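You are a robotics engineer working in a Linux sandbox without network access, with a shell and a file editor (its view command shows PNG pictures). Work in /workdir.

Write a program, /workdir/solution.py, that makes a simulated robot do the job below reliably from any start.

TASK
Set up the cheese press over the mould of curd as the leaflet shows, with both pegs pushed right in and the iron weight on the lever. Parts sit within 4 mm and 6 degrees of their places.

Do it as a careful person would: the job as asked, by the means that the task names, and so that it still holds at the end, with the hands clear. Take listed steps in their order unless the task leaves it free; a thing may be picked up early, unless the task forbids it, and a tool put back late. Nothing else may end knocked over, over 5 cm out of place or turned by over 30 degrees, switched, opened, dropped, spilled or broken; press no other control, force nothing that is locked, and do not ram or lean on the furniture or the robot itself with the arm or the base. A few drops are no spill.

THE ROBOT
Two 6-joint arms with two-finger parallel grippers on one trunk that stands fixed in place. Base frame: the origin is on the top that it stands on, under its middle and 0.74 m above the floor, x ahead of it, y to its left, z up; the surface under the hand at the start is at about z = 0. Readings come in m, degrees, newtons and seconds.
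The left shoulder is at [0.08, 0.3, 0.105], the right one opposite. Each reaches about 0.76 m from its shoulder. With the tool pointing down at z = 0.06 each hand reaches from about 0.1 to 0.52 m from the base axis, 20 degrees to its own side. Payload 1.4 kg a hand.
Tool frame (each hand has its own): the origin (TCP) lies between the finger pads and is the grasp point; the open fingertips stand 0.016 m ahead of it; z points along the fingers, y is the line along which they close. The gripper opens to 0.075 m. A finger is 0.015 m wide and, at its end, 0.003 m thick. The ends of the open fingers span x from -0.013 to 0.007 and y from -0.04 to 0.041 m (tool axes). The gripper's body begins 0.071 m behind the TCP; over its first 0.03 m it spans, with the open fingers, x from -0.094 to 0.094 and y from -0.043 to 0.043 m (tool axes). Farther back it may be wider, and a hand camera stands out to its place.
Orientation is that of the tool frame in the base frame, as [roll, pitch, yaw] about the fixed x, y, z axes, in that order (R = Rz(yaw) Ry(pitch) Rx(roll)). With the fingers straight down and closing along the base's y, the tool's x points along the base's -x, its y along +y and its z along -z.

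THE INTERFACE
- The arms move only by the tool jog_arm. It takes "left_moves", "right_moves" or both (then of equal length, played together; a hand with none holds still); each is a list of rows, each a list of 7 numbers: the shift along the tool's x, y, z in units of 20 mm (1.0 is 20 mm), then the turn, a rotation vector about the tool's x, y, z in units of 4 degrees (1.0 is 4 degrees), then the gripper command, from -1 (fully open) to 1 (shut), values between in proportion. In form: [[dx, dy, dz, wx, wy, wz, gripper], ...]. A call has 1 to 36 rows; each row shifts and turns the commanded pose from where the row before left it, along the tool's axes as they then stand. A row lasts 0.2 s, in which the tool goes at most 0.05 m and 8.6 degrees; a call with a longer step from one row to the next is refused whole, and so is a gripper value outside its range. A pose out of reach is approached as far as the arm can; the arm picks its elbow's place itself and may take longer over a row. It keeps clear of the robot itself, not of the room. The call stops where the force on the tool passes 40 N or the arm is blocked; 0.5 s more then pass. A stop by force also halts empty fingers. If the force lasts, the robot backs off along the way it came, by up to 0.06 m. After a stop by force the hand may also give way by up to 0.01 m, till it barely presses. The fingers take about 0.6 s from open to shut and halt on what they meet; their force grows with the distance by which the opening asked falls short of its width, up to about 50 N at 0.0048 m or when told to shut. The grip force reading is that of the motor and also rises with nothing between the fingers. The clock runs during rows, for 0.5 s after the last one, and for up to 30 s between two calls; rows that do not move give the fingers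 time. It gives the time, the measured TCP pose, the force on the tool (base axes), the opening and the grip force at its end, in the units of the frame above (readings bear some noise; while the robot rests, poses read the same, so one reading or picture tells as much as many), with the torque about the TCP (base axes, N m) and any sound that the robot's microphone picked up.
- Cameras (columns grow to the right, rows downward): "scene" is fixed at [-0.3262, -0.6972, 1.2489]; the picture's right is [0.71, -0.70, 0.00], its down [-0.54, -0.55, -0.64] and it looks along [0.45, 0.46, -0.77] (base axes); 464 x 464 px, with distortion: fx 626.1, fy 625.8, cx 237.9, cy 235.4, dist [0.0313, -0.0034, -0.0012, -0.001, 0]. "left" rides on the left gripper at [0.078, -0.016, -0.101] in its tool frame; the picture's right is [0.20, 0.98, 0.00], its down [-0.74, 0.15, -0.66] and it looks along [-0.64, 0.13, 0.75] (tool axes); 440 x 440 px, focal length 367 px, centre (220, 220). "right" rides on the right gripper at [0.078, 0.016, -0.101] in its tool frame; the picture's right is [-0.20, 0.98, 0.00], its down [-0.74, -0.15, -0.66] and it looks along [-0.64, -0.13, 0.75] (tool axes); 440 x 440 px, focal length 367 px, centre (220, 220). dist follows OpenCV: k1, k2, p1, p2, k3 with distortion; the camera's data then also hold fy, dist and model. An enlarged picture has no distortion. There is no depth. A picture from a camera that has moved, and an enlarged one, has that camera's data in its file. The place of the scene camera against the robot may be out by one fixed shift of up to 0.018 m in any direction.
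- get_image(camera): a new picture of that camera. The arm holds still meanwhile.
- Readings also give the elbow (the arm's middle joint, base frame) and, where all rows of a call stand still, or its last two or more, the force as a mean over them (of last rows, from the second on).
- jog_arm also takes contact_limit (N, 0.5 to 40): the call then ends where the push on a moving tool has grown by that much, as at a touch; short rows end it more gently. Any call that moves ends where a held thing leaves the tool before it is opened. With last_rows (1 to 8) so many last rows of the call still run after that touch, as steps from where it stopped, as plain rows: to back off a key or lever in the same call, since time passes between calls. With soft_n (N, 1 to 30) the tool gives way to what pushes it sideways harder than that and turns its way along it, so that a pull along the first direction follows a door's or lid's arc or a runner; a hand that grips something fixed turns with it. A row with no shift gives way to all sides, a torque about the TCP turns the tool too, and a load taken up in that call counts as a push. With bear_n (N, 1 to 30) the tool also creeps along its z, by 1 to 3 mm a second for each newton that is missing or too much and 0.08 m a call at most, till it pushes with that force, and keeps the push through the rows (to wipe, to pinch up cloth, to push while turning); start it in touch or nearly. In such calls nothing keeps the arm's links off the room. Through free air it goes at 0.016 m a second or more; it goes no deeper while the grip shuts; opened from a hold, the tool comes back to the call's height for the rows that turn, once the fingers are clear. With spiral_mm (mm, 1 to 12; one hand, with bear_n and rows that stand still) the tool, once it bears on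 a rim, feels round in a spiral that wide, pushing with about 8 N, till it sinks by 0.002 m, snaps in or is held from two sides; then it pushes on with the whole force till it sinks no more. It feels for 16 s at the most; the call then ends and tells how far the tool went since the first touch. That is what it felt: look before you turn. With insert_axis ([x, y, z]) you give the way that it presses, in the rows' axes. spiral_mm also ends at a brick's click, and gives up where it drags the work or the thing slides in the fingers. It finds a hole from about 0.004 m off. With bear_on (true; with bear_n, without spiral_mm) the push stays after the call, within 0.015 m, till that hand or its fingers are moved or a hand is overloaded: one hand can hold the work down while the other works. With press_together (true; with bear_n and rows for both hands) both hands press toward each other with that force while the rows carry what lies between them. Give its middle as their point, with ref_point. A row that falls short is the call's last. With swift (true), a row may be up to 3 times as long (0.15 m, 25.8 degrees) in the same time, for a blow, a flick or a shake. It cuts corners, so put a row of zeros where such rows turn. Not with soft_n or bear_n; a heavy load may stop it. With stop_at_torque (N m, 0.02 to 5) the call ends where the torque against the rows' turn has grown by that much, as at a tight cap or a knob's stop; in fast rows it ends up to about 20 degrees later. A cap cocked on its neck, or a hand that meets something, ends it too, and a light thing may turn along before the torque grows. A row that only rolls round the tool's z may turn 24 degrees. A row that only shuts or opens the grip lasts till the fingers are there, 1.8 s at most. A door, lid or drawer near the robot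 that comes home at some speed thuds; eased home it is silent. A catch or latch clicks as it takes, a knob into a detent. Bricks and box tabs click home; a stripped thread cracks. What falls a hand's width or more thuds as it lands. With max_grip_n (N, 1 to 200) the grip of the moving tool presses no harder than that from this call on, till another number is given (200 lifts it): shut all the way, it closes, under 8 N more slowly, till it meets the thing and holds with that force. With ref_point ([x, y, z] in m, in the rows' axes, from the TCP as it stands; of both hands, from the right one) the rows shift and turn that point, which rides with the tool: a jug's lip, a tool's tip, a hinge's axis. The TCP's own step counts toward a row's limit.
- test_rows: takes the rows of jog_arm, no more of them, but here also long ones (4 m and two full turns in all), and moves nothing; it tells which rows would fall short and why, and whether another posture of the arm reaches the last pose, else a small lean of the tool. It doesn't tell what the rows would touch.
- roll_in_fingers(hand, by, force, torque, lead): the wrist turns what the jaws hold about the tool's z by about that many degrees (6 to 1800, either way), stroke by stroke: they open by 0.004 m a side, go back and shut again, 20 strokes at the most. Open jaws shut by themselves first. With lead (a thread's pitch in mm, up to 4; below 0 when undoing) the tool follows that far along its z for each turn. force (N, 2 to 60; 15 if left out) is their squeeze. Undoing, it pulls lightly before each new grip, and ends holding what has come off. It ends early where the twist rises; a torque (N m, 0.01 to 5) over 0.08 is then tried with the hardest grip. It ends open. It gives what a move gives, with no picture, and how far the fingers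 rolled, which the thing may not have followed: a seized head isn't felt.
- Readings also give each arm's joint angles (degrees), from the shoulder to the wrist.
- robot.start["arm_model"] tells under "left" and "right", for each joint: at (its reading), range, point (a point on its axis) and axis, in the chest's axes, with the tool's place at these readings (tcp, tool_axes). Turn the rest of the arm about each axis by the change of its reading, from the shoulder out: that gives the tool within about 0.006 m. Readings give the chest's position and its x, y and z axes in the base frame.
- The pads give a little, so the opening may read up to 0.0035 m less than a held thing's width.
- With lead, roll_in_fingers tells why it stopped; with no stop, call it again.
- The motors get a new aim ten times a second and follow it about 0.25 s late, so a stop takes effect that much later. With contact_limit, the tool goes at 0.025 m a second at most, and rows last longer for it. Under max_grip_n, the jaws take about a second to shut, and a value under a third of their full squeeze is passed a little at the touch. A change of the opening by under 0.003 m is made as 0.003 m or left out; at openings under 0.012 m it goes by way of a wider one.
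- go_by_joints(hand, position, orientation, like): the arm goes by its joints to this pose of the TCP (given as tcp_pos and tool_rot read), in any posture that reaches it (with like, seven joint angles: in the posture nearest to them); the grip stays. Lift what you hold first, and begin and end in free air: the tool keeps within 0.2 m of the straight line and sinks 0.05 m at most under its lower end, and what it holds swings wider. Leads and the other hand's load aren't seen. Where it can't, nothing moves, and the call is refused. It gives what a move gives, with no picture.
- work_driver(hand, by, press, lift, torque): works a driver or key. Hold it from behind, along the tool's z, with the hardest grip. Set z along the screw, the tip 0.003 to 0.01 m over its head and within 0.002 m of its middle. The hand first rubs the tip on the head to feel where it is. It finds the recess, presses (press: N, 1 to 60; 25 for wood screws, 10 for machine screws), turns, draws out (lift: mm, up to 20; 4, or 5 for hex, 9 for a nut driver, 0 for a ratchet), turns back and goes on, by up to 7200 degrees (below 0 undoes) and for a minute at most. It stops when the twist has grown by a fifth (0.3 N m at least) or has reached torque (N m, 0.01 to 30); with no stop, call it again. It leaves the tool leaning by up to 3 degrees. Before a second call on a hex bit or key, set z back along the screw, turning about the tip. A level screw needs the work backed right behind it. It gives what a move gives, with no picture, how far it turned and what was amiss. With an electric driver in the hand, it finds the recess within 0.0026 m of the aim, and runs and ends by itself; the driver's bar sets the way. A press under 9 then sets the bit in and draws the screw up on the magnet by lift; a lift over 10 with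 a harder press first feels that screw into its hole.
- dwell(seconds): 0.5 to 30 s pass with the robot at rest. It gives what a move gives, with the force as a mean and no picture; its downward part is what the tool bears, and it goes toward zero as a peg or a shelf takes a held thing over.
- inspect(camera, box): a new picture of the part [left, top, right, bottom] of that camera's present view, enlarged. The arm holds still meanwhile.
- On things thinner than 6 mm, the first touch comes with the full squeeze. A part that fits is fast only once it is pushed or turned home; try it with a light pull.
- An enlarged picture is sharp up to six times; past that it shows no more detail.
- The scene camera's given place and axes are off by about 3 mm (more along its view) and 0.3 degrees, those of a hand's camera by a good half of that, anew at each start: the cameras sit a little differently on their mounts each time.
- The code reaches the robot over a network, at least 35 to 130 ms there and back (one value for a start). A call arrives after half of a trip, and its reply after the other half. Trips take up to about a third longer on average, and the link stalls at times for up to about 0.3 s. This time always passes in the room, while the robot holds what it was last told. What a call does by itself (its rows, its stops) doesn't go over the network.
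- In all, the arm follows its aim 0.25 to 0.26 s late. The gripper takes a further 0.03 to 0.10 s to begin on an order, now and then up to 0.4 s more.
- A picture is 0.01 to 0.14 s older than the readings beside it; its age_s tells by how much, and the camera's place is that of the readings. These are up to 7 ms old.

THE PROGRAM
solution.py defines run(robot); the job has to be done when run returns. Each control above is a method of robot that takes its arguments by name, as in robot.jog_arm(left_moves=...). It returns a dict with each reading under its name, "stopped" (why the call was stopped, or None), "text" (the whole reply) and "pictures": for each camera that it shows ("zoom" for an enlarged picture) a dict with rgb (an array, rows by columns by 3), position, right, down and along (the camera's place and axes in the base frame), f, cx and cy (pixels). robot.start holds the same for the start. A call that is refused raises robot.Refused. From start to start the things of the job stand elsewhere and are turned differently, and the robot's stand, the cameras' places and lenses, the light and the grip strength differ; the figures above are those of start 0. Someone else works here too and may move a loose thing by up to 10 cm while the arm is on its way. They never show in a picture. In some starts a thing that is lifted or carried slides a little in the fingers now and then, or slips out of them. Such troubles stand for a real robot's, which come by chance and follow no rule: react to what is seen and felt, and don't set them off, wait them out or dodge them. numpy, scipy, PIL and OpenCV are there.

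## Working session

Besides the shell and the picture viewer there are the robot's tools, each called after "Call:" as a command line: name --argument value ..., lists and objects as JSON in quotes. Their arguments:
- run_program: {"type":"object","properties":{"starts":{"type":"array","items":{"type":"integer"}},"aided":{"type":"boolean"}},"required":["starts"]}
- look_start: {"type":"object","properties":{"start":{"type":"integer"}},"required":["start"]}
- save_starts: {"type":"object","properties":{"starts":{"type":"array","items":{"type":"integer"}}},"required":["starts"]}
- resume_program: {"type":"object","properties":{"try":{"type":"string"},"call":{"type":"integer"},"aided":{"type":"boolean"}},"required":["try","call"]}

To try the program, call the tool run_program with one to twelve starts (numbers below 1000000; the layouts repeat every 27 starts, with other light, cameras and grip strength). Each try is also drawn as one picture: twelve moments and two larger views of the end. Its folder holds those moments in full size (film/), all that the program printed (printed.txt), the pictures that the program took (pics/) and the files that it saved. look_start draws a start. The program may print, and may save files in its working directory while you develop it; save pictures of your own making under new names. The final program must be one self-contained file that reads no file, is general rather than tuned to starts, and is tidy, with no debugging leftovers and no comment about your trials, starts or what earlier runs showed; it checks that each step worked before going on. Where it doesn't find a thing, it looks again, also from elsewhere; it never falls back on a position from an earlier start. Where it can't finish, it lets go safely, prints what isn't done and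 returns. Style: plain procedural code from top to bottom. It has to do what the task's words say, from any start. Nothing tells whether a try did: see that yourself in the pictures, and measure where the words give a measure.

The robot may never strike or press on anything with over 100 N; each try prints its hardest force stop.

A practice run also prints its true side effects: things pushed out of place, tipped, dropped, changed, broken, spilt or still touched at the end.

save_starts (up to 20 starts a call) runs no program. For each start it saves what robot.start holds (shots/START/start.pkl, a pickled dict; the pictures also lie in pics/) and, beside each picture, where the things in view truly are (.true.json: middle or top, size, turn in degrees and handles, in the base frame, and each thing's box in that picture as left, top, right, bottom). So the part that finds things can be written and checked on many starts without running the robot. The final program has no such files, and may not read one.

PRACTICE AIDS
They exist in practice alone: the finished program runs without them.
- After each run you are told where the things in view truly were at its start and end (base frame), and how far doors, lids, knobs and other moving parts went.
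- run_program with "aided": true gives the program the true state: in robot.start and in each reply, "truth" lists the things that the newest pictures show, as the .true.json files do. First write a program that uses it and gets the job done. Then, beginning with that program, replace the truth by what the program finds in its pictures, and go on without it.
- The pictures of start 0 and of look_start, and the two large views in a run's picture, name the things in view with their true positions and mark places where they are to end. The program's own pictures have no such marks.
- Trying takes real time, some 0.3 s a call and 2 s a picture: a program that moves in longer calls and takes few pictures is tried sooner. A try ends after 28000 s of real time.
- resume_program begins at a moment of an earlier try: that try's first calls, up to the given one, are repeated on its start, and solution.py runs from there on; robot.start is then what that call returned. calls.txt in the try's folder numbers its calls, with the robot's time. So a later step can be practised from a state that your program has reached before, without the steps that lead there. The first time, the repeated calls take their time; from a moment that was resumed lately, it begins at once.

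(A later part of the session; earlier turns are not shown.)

```bash
cd /workdir && cat src/p7_grasps.py src/p8_plans.py
```

```text
# ---------------------------------------------------------------- choosing grasps

NEWTONS = {"base": 8.5, "dish": 1.0, "mould": 2.5, "follower": 0.5, "drilled post": 1.2,
           "plain post": 1.2, "long peg": 0.1, "rail": 0.8, "ram": 0.2, "lever": 0.7,
           "short peg": 0.1, "weight": 4.5}
BACKS = np.array([(length * np.sin(a * DEG), 0, -length * np.cos(a * DEG)) for a, length in
                  ((0, 0.07), (35, 0.07), (-35, 0.07), (70, 0.07), (-70, 0.07), (0, 0.04), (35, 0.04))])


def symmetries(name):
    count = 24 if name in ROUND else {"ram": 4, "lever": 1, "base": 1}.get(name, 2)
    turns = spin(2, np.arange(count) * 2 * np.pi / count)
    if name in ("rail", "ram"):
        return np.vstack([turns, turns @ shift(z=2 * MIDDLE[name][2]) @ spin(0, np.pi)])
    return turns


def resting_pose(name):
    """How a thing lies when it is set down on the table."""
    if "peg" in name:
        tilt = (93.7 if name == "long peg" else 90) * DEG
        return shift(z=0.0089) @ spin(1, tilt) @ shift(z=0.003)
    if "post" in name or name == "ram":
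        return shift(z=CORNERS[name][:, 0].max()) @ spin(1, np.pi / 2)
    return spin(1, 2.3 * DEG) @ shift(z=-0.0055) if name == "lever" else np.eye(4)


def pinch_places(name):
    """Rows of (point, closing axis, width, how far ahead of the TCP, merit), in mm."""
    if name in ("dish", "mould"):
        return [((0, 50.2, 12), 1, 4, 9, 1)] if name == "dish" else [((0, 40.1, 62), 1, 4, 7, 1)]
    if name == "base":
        return [((20, y, 39), 1, 44, 16, 1) for y in (-34, 34)]
    if name == "follower":
        return [((0, 0, 27), 1, 29.4, 7, 1)]
    if name == "weight":
        return [((0, 0, 17), 1, 50, 3, 1), ((0, 0, 22), 1, 50, 3, 0.9)]
    if name == "ram":
        return [((0, 0, 70), 1, 18, 3, 1), ((0, 0, 43), 1, 18, 7, 0.8)]
    if "peg" in name:
        shaft = [((0, 0, z), 1, 8, 8, 0.4) for z in ((25, 55) if name == "long peg" else (22,))]
        return [((0, 0, z), 1, 17.8, ahead, merit)
                for z, ahead, merit in ((-13, 5, 1), (-13, 10.5, 0.95), (-18, 8, 0.7), (-18, 12, 0.6))] + shaft
    if "post" in name:
        body = [(z, (29.3, 35.5), merit) for z, merit in ((60, 0.7), (95, 1), (130, 1))]
        neck = [(z, (23.7, 29.8), merit) for z, merit in ((172, 0.9), (195, 0.8))]
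        return [((0, 0, z), axis, widths[axis], 4, merit)
                for z, widths, merit in body + neck for axis in (0, 1)]
    if name == "rail":
        return ([((x, 0, 8), 1, 48, 11, merit) for x, merit in ((0, 1), (25, 0.9), (50, 0.7), (88, 0.4))]
                + [((x, y, 7.9), 2, 15.7, 0, merit) for x, y, merit in ((36, 0, 0.9), (36, 12, 0.8))])
    return [((x, 0, 22.2), axis, (0, 12, 21.7)[axis], 6, 1 - abs(x - 15) / 200)
            for x in (-95, -60, -25, 0, 25, 55, 85) for axis in (1, 2)]


def grasp_table(name):
    """The tool poses in the thing's frame that pinch it and touch it nowhere else."""
    rows = []
    for point, axis, width, ahead, merit in pinch_places(name):
        closing, across = np.eye(3)[axis], np.eye(3)[(axis + 1) % 3]
        for angle, sign in itertools.product(np.arange(36) * 10 * DEG, (1, -1)):
            if sign < 0 and name not in ("base", "dish", "mould", "lever", "rail"):
                continue
            G = axes(spin(axis, angle)[:3, :3] @ across, sign * closing, np.array(point) * MM)
            if name == "base" and G[2, 2] > -0.98:
                continue
            rows.append((G @ shift(min(3, 8.5 - ahead / 2) * MM, 0, -ahead * MM), width * MM, merit))
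    G, width, merit = (np.array(column) for column in zip(*rows))
    opening = np.minimum(width + (0.036 if "post" in name else 0.024), OPEN)
    boxes = obstacles([(name, np.eye(4))])

    def clearance(T, gaps):
        return room_to_things(placed(T, np.array([closing_balls("left", g, g) for g in gaps])), boxes, NIMBLE)

    good = clearance(G, opening) > 0.006
    if name not in ("dish", "mould"):
        good &= clearance(G, width + 0.008) > 0
    backs = np.array([np.min([clearance(G @ shift(*share * back), opening)
                              for share in (0.08, 0.2, 0.4, 0.6, 0.8, 1)], 0) > 0.006 for back in BACKS]).T
    good &= backs.any(1)
    table = {hand: np.array([closing_balls(hand, *gaps) for gaps in zip(opening[good], width[good])])
             for hand in HANDS}
    return dict(table, G=G[good], width=width[good], opening=opening[good], merit=merit[good],
                backs=backs[good])


GRASPS = {name: grasp_table(name) for name in NEWTONS}


def reach_score(w, hand, tools):
    """1 where the joints are well within their range, 0 or less where they are not."""
    q = reading_for(w, hand, tools, 1)
    stretch = np.nan_to_num(q[..., 2] - LOW[2] - 8 * DEG) / 2
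    score = np.minimum((np.minimum(joint_room(q), stretch) - DEG) / (10 * DEG), 1)
    for posture in w["shunned"][hand]:
        score = np.where(abs(q - posture).max(-1) < 0.25, np.minimum(score, 0.3) / 4, score)
    return score


def all_told(*scores):
    """One score for several that all have to be good."""
    scores = np.array(np.broadcast_arrays(*scores))
    worth = 1 / (1 + (1 / np.clip(scores, 1e-6, 1) - 1).sum(0))
    return np.where(scores.min(0) > 0, worth, 0)


def rate(w, hand, name, stations, rows, ends=1):
    """Scores grasps that pass through the stations, and finds the way back that is free
    at the first station or two."""
    table = GRASPS[name]
    space = dict(space_for(w, hand, name, alone=True), nimble=NIMBLE)

    def lowest(score, stations):
        for T in stations:
            live = np.flatnonzero(score > 0)
            score[live] = np.minimum(score[live], reach_score(w, hand, T[live]))
        for T in stations:
            live = np.flatnonzero(score > 0)
            if len(live):
                free = room(dict(space, balls=table[hand][rows[live]]), reading_for(w, hand, T[live], 1))
                score[live] = np.minimum(score[live], (free - 0.002) / 0.016)
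        return score

    score = lowest(np.ones(len(rows)), stations)
    ways = np.full((len(BACKS), len(rows)), -1.0)
    for k, back in enumerate(BACKS):
        wanted = (score > 0) & table["backs"][rows, k] & (ways.max(0) < 0.85 * score)
        away = [T @ shift(*share * back) for T in stations[:ends] for share in (0.5, 1)]
        ways[k] = lowest(np.where(wanted, score, -1), away) * (1 - 0.06 * k)
    return ways.max(0), ways.argmax(0)


def swept(w, hand, name, rows, stations):
    """For each grasp, the balls of the arm and the hand at all of the stations."""
    return np.concatenate([np.concatenate([arm_balls(links(hand, reading_for(w, hand, T, 1))),
                                           placed(T, GRASPS[name][hand][rows])], -2)
                           for T in stations], -2)


def with_backs(tools, back):
    return [moved(tools, share * np.einsum("nij,nj->ni", tools[:, :3, :3], BACKS[back]))
            for share in (0, 0.5, 1)]


def ratings(w, hand, name, poses, held=None, ends=1, company=None):
    """For each grasp, or the one held, that takes a thing through these poses: the best score,
    its symmetry and its way back. It has to leave room for one of the postures in company."""
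    S = symmetries(name)
    G, rows = (held["G"], held["row"]) if held else (GRASPS[name]["G"], np.arange(len(GRASPS[name]["G"])))
    stations, all_rows = [(T @ S[:, None] @ G).reshape(-1, 4, 4) for T in poses], np.tile(rows, len(S))
    score, back = rate(w, hand, name, stations, all_rows, ends)
    live = np.flatnonzero(score > 0)
    if company is not None and len(live):
        balls = swept(w, hand, name, all_rows[live], [stations[0][live], stations[-1][live]])
        fits = [np.minimum(other["value"], room_between(balls, other["balls"]) / 0.025 - 0.4)
                for other in company]
        score[live] = np.minimum(score[live], np.max(fits + [np.zeros(len(live))], 0))
    comfort = -abs(np.nan_to_num(joints_for(hand, stations[0]), nan=9) - PARK)[:, 4:].sum(1)
    best = np.where(score > 0, score + 0.05 * comfort, -9).reshape(len(S), -1).argmax(0)
    chosen = best * len(rows) + np.arange(len(rows))
    return {"score": score[chosen], "turn": S[best], "back": back[chosen], "G": G, "row": rows}


def chosen_grasp(hand, rating, k):
    return {"hand": hand, "G": rating["turn"][k] @ rating["G"][k], "row": rating["row"][k],
            "back": rating["back"][k]}


def sliding_grasps(w, name, start, goal, hands=HANDS, count=24):
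    """Grasps that move a thing from one place to a near one without lifting it; the best first."""
    grasps = []
    for hand in hands:
        rating = ratings(w, hand, name, [start, goal, between(start, goal, 0.5)], None, 2)
        order, values = shortlist(w, name, rating, count)
        grasps += [dict(chosen_grasp(hand, rating, k), value=value) for k, value in zip(order, values)]
    return sorted(grasps, key=lambda grasp: -grasp["value"])


def strain(name, T, G):
    """The twist of a thing's weight about the line of the pads, as a share of what they bear."""
    tools = T @ G
    lever = (T[..., :3, :] @ np.r_[MIDDLE[name], 1]) - tools[..., :3, 3]
    return NEWTONS[name] * abs((np.cross(lever, UP) * tools[..., :3, 1]).sum(-1)) / 0.15


def stations_for(w, name, in_air, count=1500):
    """Free poses for a thing: in the air between the arms, or on the table."""
    rng = w["rng"]
    if in_air:
        T = np.tile(np.eye(4), (count, 1, 1))
        T[:, :3, :3] = Rotation.random(len(T), random_state=rng).as_matrix()
        T = moved(T @ shift(*-MIDDLE[name]), rng.uniform((0.22, -0.25, 0.14), (0.58, 0.25, 0.42), (len(T), 3)))
    else:
        rest = resting_pose(name)
        T = spin(2, rng.uniform(0, 2 * np.pi, count)) @ moved(rest, -apply(rest, MIDDLE[name]) * [1, 1, 0])
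        T = moved(T, rng.uniform((0.1, -0.55, 0), (0.6, 0.55, 0), (len(T), 3)))
    boxes, robot = obstacles(things(w, name)), np.vstack([TRUNK_BALLS, *map(stand_balls, HANDS)])
    free = []
    for some in np.array_split(T, count // 200):
        balls = placed(some, part_balls(name))
        inside = np.minimum(balls[..., 1] - w["span"][0], w["span"][1] - balls[..., 1]) + 0.02
        floor = (balls[..., 2] - balls[..., 3] if in_air else inside).min(1)
        free += [np.minimum.reduce([room_to_things(balls, boxes), room_between(balls, robot) + 0.01, floor])]
    return T[np.concatenate(free) > (0.05 if in_air else 0.018)]


def shortlist(w, name, rating, count):
    value = rating["score"] * GRASPS[name]["merit"][rating["row"]]
    order = np.argsort(-value * w["rng"].uniform(0.4, 1, len(value)))[:count]
    return order[value[order] > 0], value[order][value[order] > 0]


def best_station(w, name, giver, first, taker, last, in_air):
    """The best pose and pair of grasps for passing a thing on, or None."""
    table, rng, S = GRASPS[name], w["rng"], symmetries(name)
    stations = stations_for(w, name, in_air)
    choices = []
    for hand, rating, turns, count in ((giver, first, S if name in ROUND else S[:1], 40), (taker, last, S, 110)):
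        order, value = shortlist(w, name, rating, 40)
        if not len(order) or not len(stations):
            return None
        i, j = np.divmod(rng.permutation(len(order) * len(turns)), len(turns))
        G, rows = turns[j] @ rating["G"][order[i]], rating["row"][order[i]]
        balls = placed(stations[0] @ G, table[hand][rows])
        keep = np.flatnonzero(in_air | (((balls[..., 2] - balls[..., 3]) * NIMBLE).min(1) > 0.005))[:count]
        if not len(keep):
            return None
        value = all_told(reach_score(w, hand, stations[:, None] @ G[keep]), value[i[keep]])
        value *= np.clip(1.2 - strain(name, stations[:, None], G[keep]), 0, 1)
        choices.append((order[i[keep]], G[keep], rows[keep], value))
    (one, G1, rows1, values1), (_, G2, rows2, values2) = choices
    total = np.minimum(values1[:, :, None], values2[:, None]) * (1 + values1[:, :, None] * values2[:, None]) / 2
    if in_air:
        apart = room_between(placed(G1, table[giver][rows1])[:, None], placed(G2, table[taker][rows2]))
        total = np.minimum(total, apart / 0.02 - 0.3)
    total = (total * rng.uniform(0.7, 1, total.shape)).reshape(len(stations), -1)
    k = np.argsort(-total.max(1))[:150]
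    a, b = np.divmod(total[k].argmax(1), len(G2))
    T, heights = stations[k], (0,) if in_air else (0, 0.03)
    tools = T @ G1[a], T @ G2[b]
    (score1, back1), (score2, back2) = (
        rate(w, hand, name, [moved(tool, height * UP) for height in heights], rows)
        for hand, tool, rows in zip((giver, taker), tools, (rows1[a], rows2[b])))
    value = np.minimum(all_told(values1[k, a], values2[k, b]), all_told(score1, score2))
    if in_air:
        ways = [swept(w, hand, name, rows, with_backs(tool, back)) for hand, tool, rows, back
                in zip((giver, taker), tools, (rows1[a], rows2[b]), (back1, back2))]
        count = ways[0].shape[1] // 3
        free = np.minimum(room_between(ways[0][:, :count], ways[1]), room_between(ways[0], ways[1][:, :count]))
        value = all_told(value, free / 0.02 - 0.3)
    n = np.nan_to_num(value, nan=-1).argmax()
    if not value[n] > 0:
        return None
    return {"value": value[n], "first": one[a[n]], "station": T[n], "G": G1[a[n]],
            "in air": in_air, "back": back1[n],
            "next": {"hand": taker, "G": G2[b[n]], "row": rows2[b[n]], "back": back2[n]}}


def holder_of(w, name):
    parent, _ = w["frames"].get(name, (None, None))
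    return parent if parent in HANDS else None


def first_grasps(w, name, way_out):
    """For each hand that could carry a thing: the rating of the grasps that pick it up."""
    holder = holder_of(w, name)
    if holder:
        return {holder: {"score": np.ones(1), "G": inverse(w["frames"][name][1])[None],
                         "row": np.array([w["grasp"][holder]["row"]])}}
    return {hand: ratings(w, hand, name, way_out) for hand in HANDS if not w["held"][hand]}


def ways_to_pass(w, name, firsts, lasts):
    """Routes by way of one station."""
    routes = []
    for giver, taker, in_air in itertools.product(firsts, lasts, (False, True)):
        if not in_air or (giver != taker and name not in UPRIGHT):
            route = best_station(w, name, giver, firsts[giver], taker, lasts[taker], in_air)
            routes += [dict(route, hand=giver)] if route else []
    return routes


def ways_to_pass_twice(w, name, firsts, lasts):
    """The first legs of routes by way of two stations."""
    G = GRASPS[name]["G"]
    every = {hand: {"score": np.ones(len(G)), "G": G, "row": np.arange(len(G))} for hand in lasts}
    routes = []
    for second in ways_to_pass(w, name, every, lasts) + ways_to_pass(w, name, every, lasts):
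        middle = {"score": np.array([second["value"]]), "G": second["G"][None], "row": np.array([second["first"]])}
        routes += ways_to_pass(w, name, firsts, {second["hand"]: middle})
    return [dict(route, value=route["value"] / 2) for route in routes]


def plan_route(w, name, way_out, way_in, company):
    """How a thing gets from the poses of its way out to those of its way in: in one grasp, or by
    way of stations. None if it can't."""
    holder, firsts = holder_of(w, name), first_grasps(w, name, way_out)
    lasts = {hand: ratings(w, hand, name, way_in, company=company[hand])
             for hand in HANDS if w["held"][hand] in (None, name)}
    routes = []
    for hand, first in firsts.items():
        last = ratings(w, hand, name, way_in, first, company=company[hand]) if holder else lasts[hand]
        value = all_told(first["score"], last["score"]) * GRASPS[name]["merit"][last["row"]]
        k = (value * w["rng"].uniform(0.97, 1, len(value))).argmax()
        routes.append({"value": value[k] * (4 if holder else 2), "hand": hand, "first": k,
                       "station": None, "G": last["turn"][k] @ last["G"][k], "back": last["back"][k]})
    if max(route["value"] for route in routes) < 0.6:
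        routes += ways_to_pass(w, name, firsts, lasts)
    if max(route["value"] for route in routes) < 0.1:
        routes += ways_to_pass_twice(w, name, firsts, lasts)
    route = max(routes, key=lambda route: route["value"])
    if route["value"] <= 0:
        return None
    if not holder:
        route["pick"] = chosen_grasp(route["hand"], firsts[route["hand"]], route["first"])
    return route


def routes_to_table(w, name, way_out, count=1500, height=0.0):
    """Routes that take a thing to a free place on the table in one grasp; the best first."""
    stations, routes = moved(stations_for(w, name, False, count)[:400], height * UP), {}
    for hand, first in first_grasps(w, name, way_out).items():
        for k, worth in zip(*shortlist(w, name, first, 12)):
            pick = chosen_grasp(hand, first, k) if "turn" in first else None
            G = pick["G"] if pick else first["G"][k]
            tools = stations @ G
            score, back = rate(w, hand, name, [tools, moved(tools, 0.04 * UP)], first["row"][[k] * len(tools)])
            value = all_told(score, worth)
            for n in np.flatnonzero(score > 0):
                if value[n] > routes.get(n, {"value": 0})["value"]:
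                    routes[n] = {"value": value[n], "pick": pick, "station": stations[n], "G": G,
                                 "in air": False, "back": back[n]}
    return sorted(routes.values(), key=lambda route: -route["value"])
# ---------------------------------------------------------------- the leaflet's places, and plans

def peg_seat(x, y, z):
    return shift(x * MM, y * MM, z * MM) @ spin(0, -np.pi / 2)


PIVOT = shift(-0.1316, 0, 0.0223)

# In the leaflet's order: what each part sits on, its seat in that one's frame, how far it
# goes in, and the most newtons that it is pushed with.
SEATS = {"dish": ("base", shift(-0.055, 0, 0.046), 0.007, 5),
         "mould": ("base", shift(-0.055, 0, 0.05), 0.014, 5),
         "follower": ("mould", shift(z=0.048), 0.024, 5),
         "drilled post": ("base", shift(-0.13, 0, 0.0167), 0.03, 6),
         "plain post": ("base", shift(0.02, 0, 0.0167), 0.03, 6),
         "long peg": ("base", peg_seat(-130, -56, 31), 0.0805, 5),
         "rail": ("base", shift(-0.055, 0, 0.1649), 0.09, 5),
         "ram": ("rail", shift(z=-0.0289), 0.0444, 5),
         "lever": ("drilled post", shift(z=0.2161) @ inverse(PIVOT), 0.033, 4),
         "short peg": ("drilled post", peg_seat(0, -14.9, 216.1), 0.0385, 3),
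         "weight": ("lever", shift(0.1388, 0, 0.036), 0.027, 4)}
POSTS = ("drilled post", "plain post")
HALF_WAY = 0.05

# For each part: the points of it that go in first, what they meet, and how much to picture.
LEADS = {"dish": [((0, 0, 0), "base", 0.07)],
         "mould": [((0, 0, 0.01), "dish", 0.06)],
         "follower": [((0, 0, 0), "mould", 0.05)],
         "drilled post": [((0, 0, 0), "base", 0.04)],
         "plain post": [((0, 0, 0), "base", 0.04)],
         "long peg": [((0, 0, 0.075), "base", 0.04)],
         "rail": [((-0.075, 0, 0), "drilled post", 0.04), ((0.075, 0, 0), "plain post", 0.04)],
         "ram": [((0, 0, 0), "rail", 0.035)],
         "lever": [((-0.132, 0, 0.011), "drilled post", 0.04), ((0.018, 0, 0.011), "plain post", 0.04)],
         "short peg": [((0, 0, 0.03), "drilled post", 0.035)],
         "weight": [((0, 0, 0.005), "lever", 0.045)]}


def way_in(name):
    return UP if "peg" in name else -UP


def seat_of(w, name):
    """Where a part belongs, in the room; the rail and the lever go by the posts' tops."""
    anchor, T = SEATS[name][:2]
    if name not in ("rail", "lever"):
        return where(w, anchor) @ T
    base = where(w, "base")
    a, b = (apply(inverse(base) @ where(w, post), (0, 0, 0.2161)) for post in POSTS)
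    heading = spin(2, np.arctan2(b[1] - a[1], b[0] - a[0]))
    if name == "rail":
        return base @ shift(*(a + b)[:2] / 2, T[2, 3]) @ heading
    return base @ shift(*a) @ heading @ inverse(PIVOT)


def before_seat(w, name, left):
    """The pose of a part with this much of its way in still to go."""
    return seat_of(w, name) @ shift(*-way_in(name) * left)


def off_line(w, name):
    """How far a part is from its seat along its way in, and how far beside that way."""
    points = np.array([point for point, _, _ in LEADS[name]])
    miss = apply(inverse(seat_of(w, name)) @ where(w, name), points) - points
    along = miss @ way_in(name)
    return -along.mean(), np.linalg.norm(miss - np.outer(along, way_in(name)), axis=1).max()


def is_entered(w, name):
    left, aside = off_line(w, name)
    return -0.01 < left < SEATS[name][2] and aside < 0.007


def is_home(w, name):
    """Whether a part lies in its seat. Till it is pinned, the lever hangs down at its tail."""
    off = inverse(seat_of(w, name)) @ where(w, name)
    far = np.linalg.norm(apply(off, MIDDLE[name]) - MIDDLE[name])
    loose = name == "lever" and "short peg" not in w["done"]
    return (not holder_of(w, name) and far < (0.007 if loose else 0.002 if "peg" in name else 0.0032)
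            and off[2, 2] > np.cos((7 if loose else 4) * DEG))


def freeing(w, name):
    """The shift that frees a thing from where it lies."""
    T = where(w, name)
    if name == w["step"] and is_entered(w, name):
        return before_seat(w, name, SEATS[name][2] + 0.012)[:3, 3] - T[:3, 3]
    if "peg" in name and "peg block" in w["frames"]:
        local = inverse(where(w, "peg block")) @ T
        tip = apply(local, (0, 0, SEATS[name][2]))
        if (abs(tip - MIDDLE["peg block"]) < (0.05, 0.046, 0.018)).all():
            return -T[:3, 2] * (tip[1] * np.sign(local[1, 2]) + 0.053)
    return UP * (0.042 if name == "ram" else 0.03)


def way_out_of(w, name, drawn=0):
    by = freeing(w, name)
    return [moved(where(w, name), a) for a in np.linspace(drawn * unit(by), by, 3)]


def way_into(w, name, left=0):
    return [before_seat(w, name, a) for a in np.linspace(left, SEATS[name][2] + 0.012, 3)]


def levelling_grasps(w, hand, count):
    """Grasps that hold the lever level, each with the room that it takes."""
    lever = where(w, "lever")
    grasps = sliding_grasps(w, "lever", lever, seat_of(w, "lever"), [hand], count)
    for grasp in grasps:
        tools = with_backs(lever @ grasp["G"][None], [grasp["back"]])
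        grasp["balls"] = swept(w, hand, "lever", [grasp["row"]], tools)[0]
    return grasps


def company_for(w, hand, name):
    """For the short peg, the other hand has to hold the lever."""
    return levelling_grasps(w, OTHER[hand], 24) if name == "short peg" else None


def plan_slide(w, name, start, goal, shares=(0.5, 0.2)):
    """The first grasp for sliding a peg to a goal, in one go or more, and how far it slides."""
    plan = dict((sliding_grasps(w, name, start, goal) + [{"value": 0}])[0], share=1)
    for k, share in enumerate(shares):
        if plan["value"] < 1.2 * share:
            middle = between(start, goal, share)
            first = plan_slide(w, name, start, middle, ())
            value = 0.7 * min(first["value"], plan_slide(w, name, middle, goal, shares[:k])["value"])
            if value > plan["value"]:
                plan = dict(first, value=value, share=share)
    return plan


def plan_step(w, name):
    """The best route of a part to its seat. The long peg may be gripped anew half way out or in."""
    company = {hand: company_for(w, hand, name) for hand in HANDS}
    outs, ins = [(0, {"value": 9})], [(0, {"value": 9})]
    if name == "long peg":
        ins.append((HALF_WAY, plan_slide(w, name, before_seat(w, name, HALF_WAY), seat_of(w, name))))
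        drawn = np.linalg.norm(freeing(w, name)) - 0.039
        if not holder_of(w, name) and drawn > 0.01:
            outs.append((drawn, plan_slide(w, name, where(w, name), way_out_of(w, name, drawn)[0])))
    routes = []
    for (drawn, draw), (left, finish) in itertools.product(outs, ins):
        if min(draw["value"], finish["value"]) > 0 and all(route["value"] < 1 for route in routes):
            route = plan_route(w, name, way_out_of(w, name, drawn), way_into(w, name, left), company)
            if route:
                value = min(route["value"], 2 * draw["value"], 2 * finish["value"])
                routes.append(dict(route, value=value * 0.8 ** np.count_nonzero([drawn, left]),
                                   drawn=drawn, draw=draw, left=left))
    return max(routes, key=lambda route: route["value"], default=None)


def hardness(score):
    return 1 / (np.maximum(score, 0) + 0.04)


def step_hardness(w, name, site, firsts):
    """About how hard a step would be with the base at this site."""
    w = dict(w, frames=dict(w["frames"], base=("room", site)))
    for earlier in list(SEATS)[:list(SEATS).index(name)]:
        w["frames"][earlier] = ("room", seat_of(w, earlier))
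    costs = []
    for hand in HANDS:
        last = ratings(w, hand, name, way_into(w, name), company=company_for(w, hand, name))
        ending = hardness(last["score"] * GRASPS[name]["merit"])
        costs.append((hardness(firsts[hand]["score"]) + ending).min())
        costs.append(min(hardness(first["score"]).min() for first in firsts.values()) + ending.min()
                     + (3 if "peg" in name else 1.5))
    return min(costs)


def better_sites(w):
    """Routes for the base to sites where the arms can build the press with more ease."""
    here = {"station": where(w, "base"), "cost": 0}
    routes = routes_to_table(w, "base", way_out_of(w, "base"), 6000)
    for route in routes:
        far, turn = gap(here["station"], route["station"])
        route["cost"] = 6 + hardness(route["value"]) + 4 * far + 0.3 * turn
    routes.sort(key=lambda route: route["cost"])
    for name, count in (("long peg", 110), ("lever", 45), ("weight", 34), ("rail", 26), ("short peg", 20),
                        ("plain post", 10), ("drilled post", 8), ("ram", 6), ("mould", 4), ("dish", 4)):
        firsts = first_grasps(w, name, way_out_of(w, name, HALF_WAY if name == "long peg" else 0))
        routes = routes[:count]
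        for route in [here] + routes:
            cost = step_hardness(w, name, route["station"], firsts)
            route["cost"] += cost
            route.setdefault("costs", []).append(cost)  # DEV
        routes.sort(key=lambda route: route["cost"])
    for route in [here] + routes[:2]:  # DEV
        note(w, "SITE", route["station"][:2, 3] / MM, round(to_twist(route["station"])[5] / DEG), route["cost"], np.array(route["costs"]))  # DEV
    return [route for route in routes if route["cost"] < here["cost"]]
```

```bash
cd /workdir && cat src/p2_shapes.py; cat tools/story.sh; sh tools/story.sh runs/023_start33 170 | tail -70
```

```text
# ---------------------------------------------------------------- the things, in mm

def post_solids(stuff, slot, drilled):
    low = [bore(0, 14.2, 23.8, 8.8)] if drilled else []
    high = [bore(0, 216.1, 29.7, 8.8)] if drilled else []
    tines = [block(0, y, [(slot, 23.7, 8.4), (234.2, 23.7, 8.4), (238, 19, 3.6)], stuff, high)
             for y in (-10.65, 10.65)]
    return [block(0, 0, [(0, 15.9, 19.9), (3, 19.8, 23.8), (29.3, 19.8, 23.8)], stuff, low),
            box(0, 0, 29.3, 148.2, 29.4, 35.5, stuff),
            box(0, 0, 148.2, slot, 23.7, 29.7, stuff)] + tines


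def peg_solids(stuff, length):
    return [lathe(0, 0, [(-23.5, 14.8), (-20.8, 17.9), (-1.7, 17.9), (0, 14.9)], stuff),
            lathe(0, 0, [(0, 7.9), (length - 7, 7.9), (length, 2.9)], "brass")]


def cup_solids(stuff, levels, floor, inside):
    return [lathe(0, 0, levels, stuff, [lathe(0, 0, [(floor, inside), (levels[-1][0], inside)])])]


def pairs(a, b):
    return list(itertools.product((-a, a), (-b, b)))


SHAPES = {
    "base": [box(0, 0, 16, 46, 340, 112, "wood",
                 [box(x, 0, 16, 46, 20, 24) for x in (-130, 20)] + [bore(-130, 31, 112, 8.8)])]
    + [box(x, 0, 0, 16, 24, 132, "wood") for x in (-158, 158)]
    + [lathe(x - 55, y, [(46, 7.8), (50, 7.8), (53, 4)], "brass") for x, y in pairs(40.4, 40.4)],
    "dish": cup_solids("steel", [(0, 100), (2, 104), (18, 104)], 4, 96.7),
    "mould": cup_solids("white", [(0, 83), (72.1, 83)], 47.2, 77.3),
    "follower": [lathe(0, 0, [(0, 69.6), (2.9, 74.2), (13.9, 74.2)], "cream"),
                 lathe(0, 0, [(13.9, 29.5), (36.5, 29.5), (38, 26.5)], "cream")],
    "drilled post": post_solids("dark", 205, True),
    "plain post": post_solids("wood", 199, False),
    "long peg": peg_solids("red", 80.5),
    "rail": [box(0, 0, 0, 15.6, 204, 48, "wood",
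                 [box(x, 0, 0, 15.6, 25, 31) for x in (-75, 75)] + [box(0, 0, 0, 15.6, 19, 19)])],
    "ram": [block(0, 0, [(0, 14, 14), (3, 18.1, 18.1), (83, 18.1, 18.1), (86, 14, 14)], "pale")],
    "lever": [box(0, 0, 11.3, 33, 313.2, 11.9, "wood", [bore(-131.6, 22.3, 11.9, 8.8)]),
              box(-150.6, 0, -1, 11.3, 12, 11.9, "wood"),
              lathe(138.8, 0, [(33, 36), (36.1, 36)], "brass"),
              lathe(138.8, 0, [(36.1, 7.8), (58.7, 7.8), (62.2, 3.4)], "brass")],
    "short peg": peg_solids("blue", 38.5),
    "weight": cup_solids("iron", [(0, 50), (33, 50)], 0, 13),
    "rack": [box(0, 0, 0, 34.3, 190, 50, "pale",
                 [box(70, 0, 4, 34.3, 20, 20)] + [box(x, 0, 4, 34.3, 22, 26) for x in (0, -70)])],
    "peg block": [box(0, 0, 0, 44.3, 99.6, 89.6, "pale")],
    "cradle": [box(0, 0, 0, 3, 240, 36, "pale")]
    + [box(x, y, 3, 26.2, 20, 11, "pale") for x, y in pairs(110, 12.6)],
    "leaflet": [loft([[(-211, y - 2, z), (211, y - 2, z), (211, y + 2, z), (-211, y + 2, z)]
                      for y, z in ((-94, 0), (57, 262))], "paper")],
}


def cup_outline(floor, height, diameter):
    wall = [box(diameter / 2 - 2, 0, 0, height, 4, diameter / 5, at=spin(2, a))
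            for a in np.arange(16) * np.pi / 8]
    return [lathe(0, 0, [(0, diameter), (floor, diameter)])] + wall


BASE_OUTLINE = ([box(-81.5, 0, 16, 46, 177, 112), box(101.5, 0, 16, 46, 137, 112)]
                + [box(20, y, 16, 46, 26, 42) for y in (-35, 35)] + SHAPES["base"][1:])
OUTLINES = dict(SHAPES, base=BASE_OUTLINE, dish=cup_outline(4, 18, 104),
                mould=cup_outline(48, 72, 83),
                leaflet=[box(0, 15 * k, 53 * k, 53 * k + 53, 422, 193 - 30 * k) for k in range(5)])
CORNERS = {name: np.vstack([s["corners"] for s in solids]) for name, solids in SHAPES.items()}
MIDDLE = {name: (c.min(0) + c.max(0)) / 2 for name, c in CORNERS.items()}
ROUND = ("dish", "mould", "follower", "weight", "long peg", "short peg")
UPRIGHT = ("dish", "mould", "follower", "weight", "base")
grep "[A-Z][A-Z][A-Z]" $1/log.txt | grep -v "TRUTH\|BAD\|weigh \|FOUND\|TOUR\|find \|SITE" | cut -c1-7,14-${2:-110}
 680.3 ROUTE long peg 1.52 0 0.05
 680.3 PUT IN long peg right [ 0.3 -0.1 -0.9] [ 55.4  29.   88.   57.6 109.3  68.8]
 798.6 RESULT long peg [ -0.3   0.6 -50.6   1.2  -0.3   0.1] False
 798.6 FINISH long peg 0.95 1
 798.6 TAKE long peg right [  2.7 -10.2 -15.7] [ 0.6  0.1 -0.8] 0
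 838.4 RESULT long peg [-0.3 -0.   1.6 -0.3  0.4 -0.1] True
 838.4 ROUTE rail 0.2 0 0
 838.4 TAKE rail right [24.   0.  19.4] [-0.2  0.1 -1. ] 1
 878.8 HAND OVER rail right [ 397.3 -209.3  382.4]
 893.2 TAKE rail left [-38.8  11.    7.7] [-0.3 -1.   0.1] 0
 902.9 BLOCKED True
 906.3 ROUTE rail 0.73 0 0
 906.3 HAND OVER rail right [405.9 116.6 403. ]
 922.2 TAKE rail left [-38.6  10.5   7.7] [ 0.6 -0.6  0.5] 0
 928.7 ROUTE rail 0.73 0 0
 928.7 HAND OVER rail right [ 408.6 -130.5  382.3]
 942.8 TAKE rail left [-38.6  10.5   7.7] [-0.  -1.   0.1] 0
 949.0 ROUTE rail 0.73 0 0
 949.0 HAND OVER rail right [251.6 -27.  419.3]
 961.8 TAKE rail left [-38.6  10.5   7.7] [ 0.3 -0.9 -0.2] 0
 972.1 BLOCKED True
 975.4 ROUTE rail 0.65 0 0
 975.4 HAND OVER rail right [384.1 122.3 316. ]
 990.5 TAKE rail left [-38.6  10.5   7.7] [ 0.7 -0.6 -0.2] 0
 996.6 ROUTE rail 0.65 0 0
 996.6 HAND OVER rail right [464.4 190.5 281.4]
1015.7 TAKE rail left [-38.6  10.5   7.7] [ 0.3 -0.9 -0.3] 3
1037.6 BLOCKED False
1041.6 ROUTE rail 0.73 0 0
1041.6 HAND OVER rail right [ 363.4 -220.3  387. ]
1063.2 TAKE rail left [-38.6  10.5   7.7] [ 0.5 -0.9  0.1] 0
1086.0 ROUTE rail 3.2 0 0
1086.0 PUT IN rail left [ 0.7 -0.7 -0. ] [ 61.2   4.2 148.7 -65.3 105.8 -88.9]
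1136.5 RESULT rail [ 0.1 -0.5  0.6  0.1  0.1 -0.1] True
1136.5 ROUTE ram 1.88 0 0
1136.5 TAKE ram right [-0.  -4.1 68.9] [ 0.9 -0.  -0.5] 0
1167.8 ROUTE ram 4.0 0 0
1167.8 PUT IN ram right [ 0.8 -0.2 -0.5] [ 56.6   0.6  99.   49.8 146.1  51.7]
1228.9 RESULT ram [-0.6 -0.4 -0.3 -0.2  0.1  1.2] True
1228.9 ROUTE lever 0.59 0 0
1228.9 TAKE lever right [59.9  0.  26.8] [ 0.   0.3 -0.9] 1
1267.8 HAND OVER lever right [388.2 105.2 269.7]
1282.0 TAKE lever left [-21.   -5.4  22.2] [ 0.6 -0.8 -0.1] 0
1300.9 ROUTE lever 2.45 0 0
1300.9 PUT IN lever left [ 1.  -0.1 -0. ] [ 72.5   9.7 123.  -42.6 156.7  93.2]
1387.2 RESULT lever [-0.5  0.1 -3.6 -0.   4.2 -0. ] True
1387.2 ROUTE short peg 0.54 0 0
1387.2 TAKE short peg right [  0.5  -1.8 -18.5] [ 0.7  0.2 -0.7] 0
1444.0 ROUTE short peg 1.45 0 0
1444.0 PUT IN short peg right [ 0.7  0.2 -0.7] [ 54.    1.2  90.3  47.9 120.   69. ]
1488.8 TAKE lever left [81.  -5.4 22.2] [ 0.9 -0.4 -0. ] 0
1488.8 TAKE lever left [52.  -6.  22.2] [ 1.  -0.3 -0. ] 0
1488.8 TAKE lever left [51.  -5.4 22.2] [ 0.9 -0.4 -0. ] 0
1488.8 ROUTE short peg 0.05 0 0
1488.8 PUT IN short peg right [ 0.8  0.3 -0.5] [ 51.8  -8.6 107.8  27.5 115.1  72.2]
1565.0 TAKE lever left [83.1 -6.4 22.2] [ 1.  -0.1  0. ] 6
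1565.0 TAKE lever left [52.  -6.  22.2] [ 1.  -0.3  0. ] 2
1565.0 TAKE lever left [51.  -5.4 22.2] [ 0.9 -0.4 -0. ] 4
1565.0 ROUTE short peg 0.0 0 0
1565.0 PUT IN short peg right [ 0.7  0.2 -0.7] [ 54.    1.2  90.2  47.9 120.3  69.1]
1656.1 TAKE lever left [51.  -5.4 22.2] [ 0.9 -0.4 -0. ] 0
1656.1 TAKE lever left [52.  -6.  22.2] [ 1.  -0.3 -0. ] 1
1656.1 ROUTE short peg
1656.1 ROUTE short peg
1656.1 ROUTE short peg
1656.1 ROUTE short peg
1656.1 ROUTE short peg
1656.1 ROUTE short peg
1656.1 ROUTE short peg
1656.1 ROUTE short peg
```

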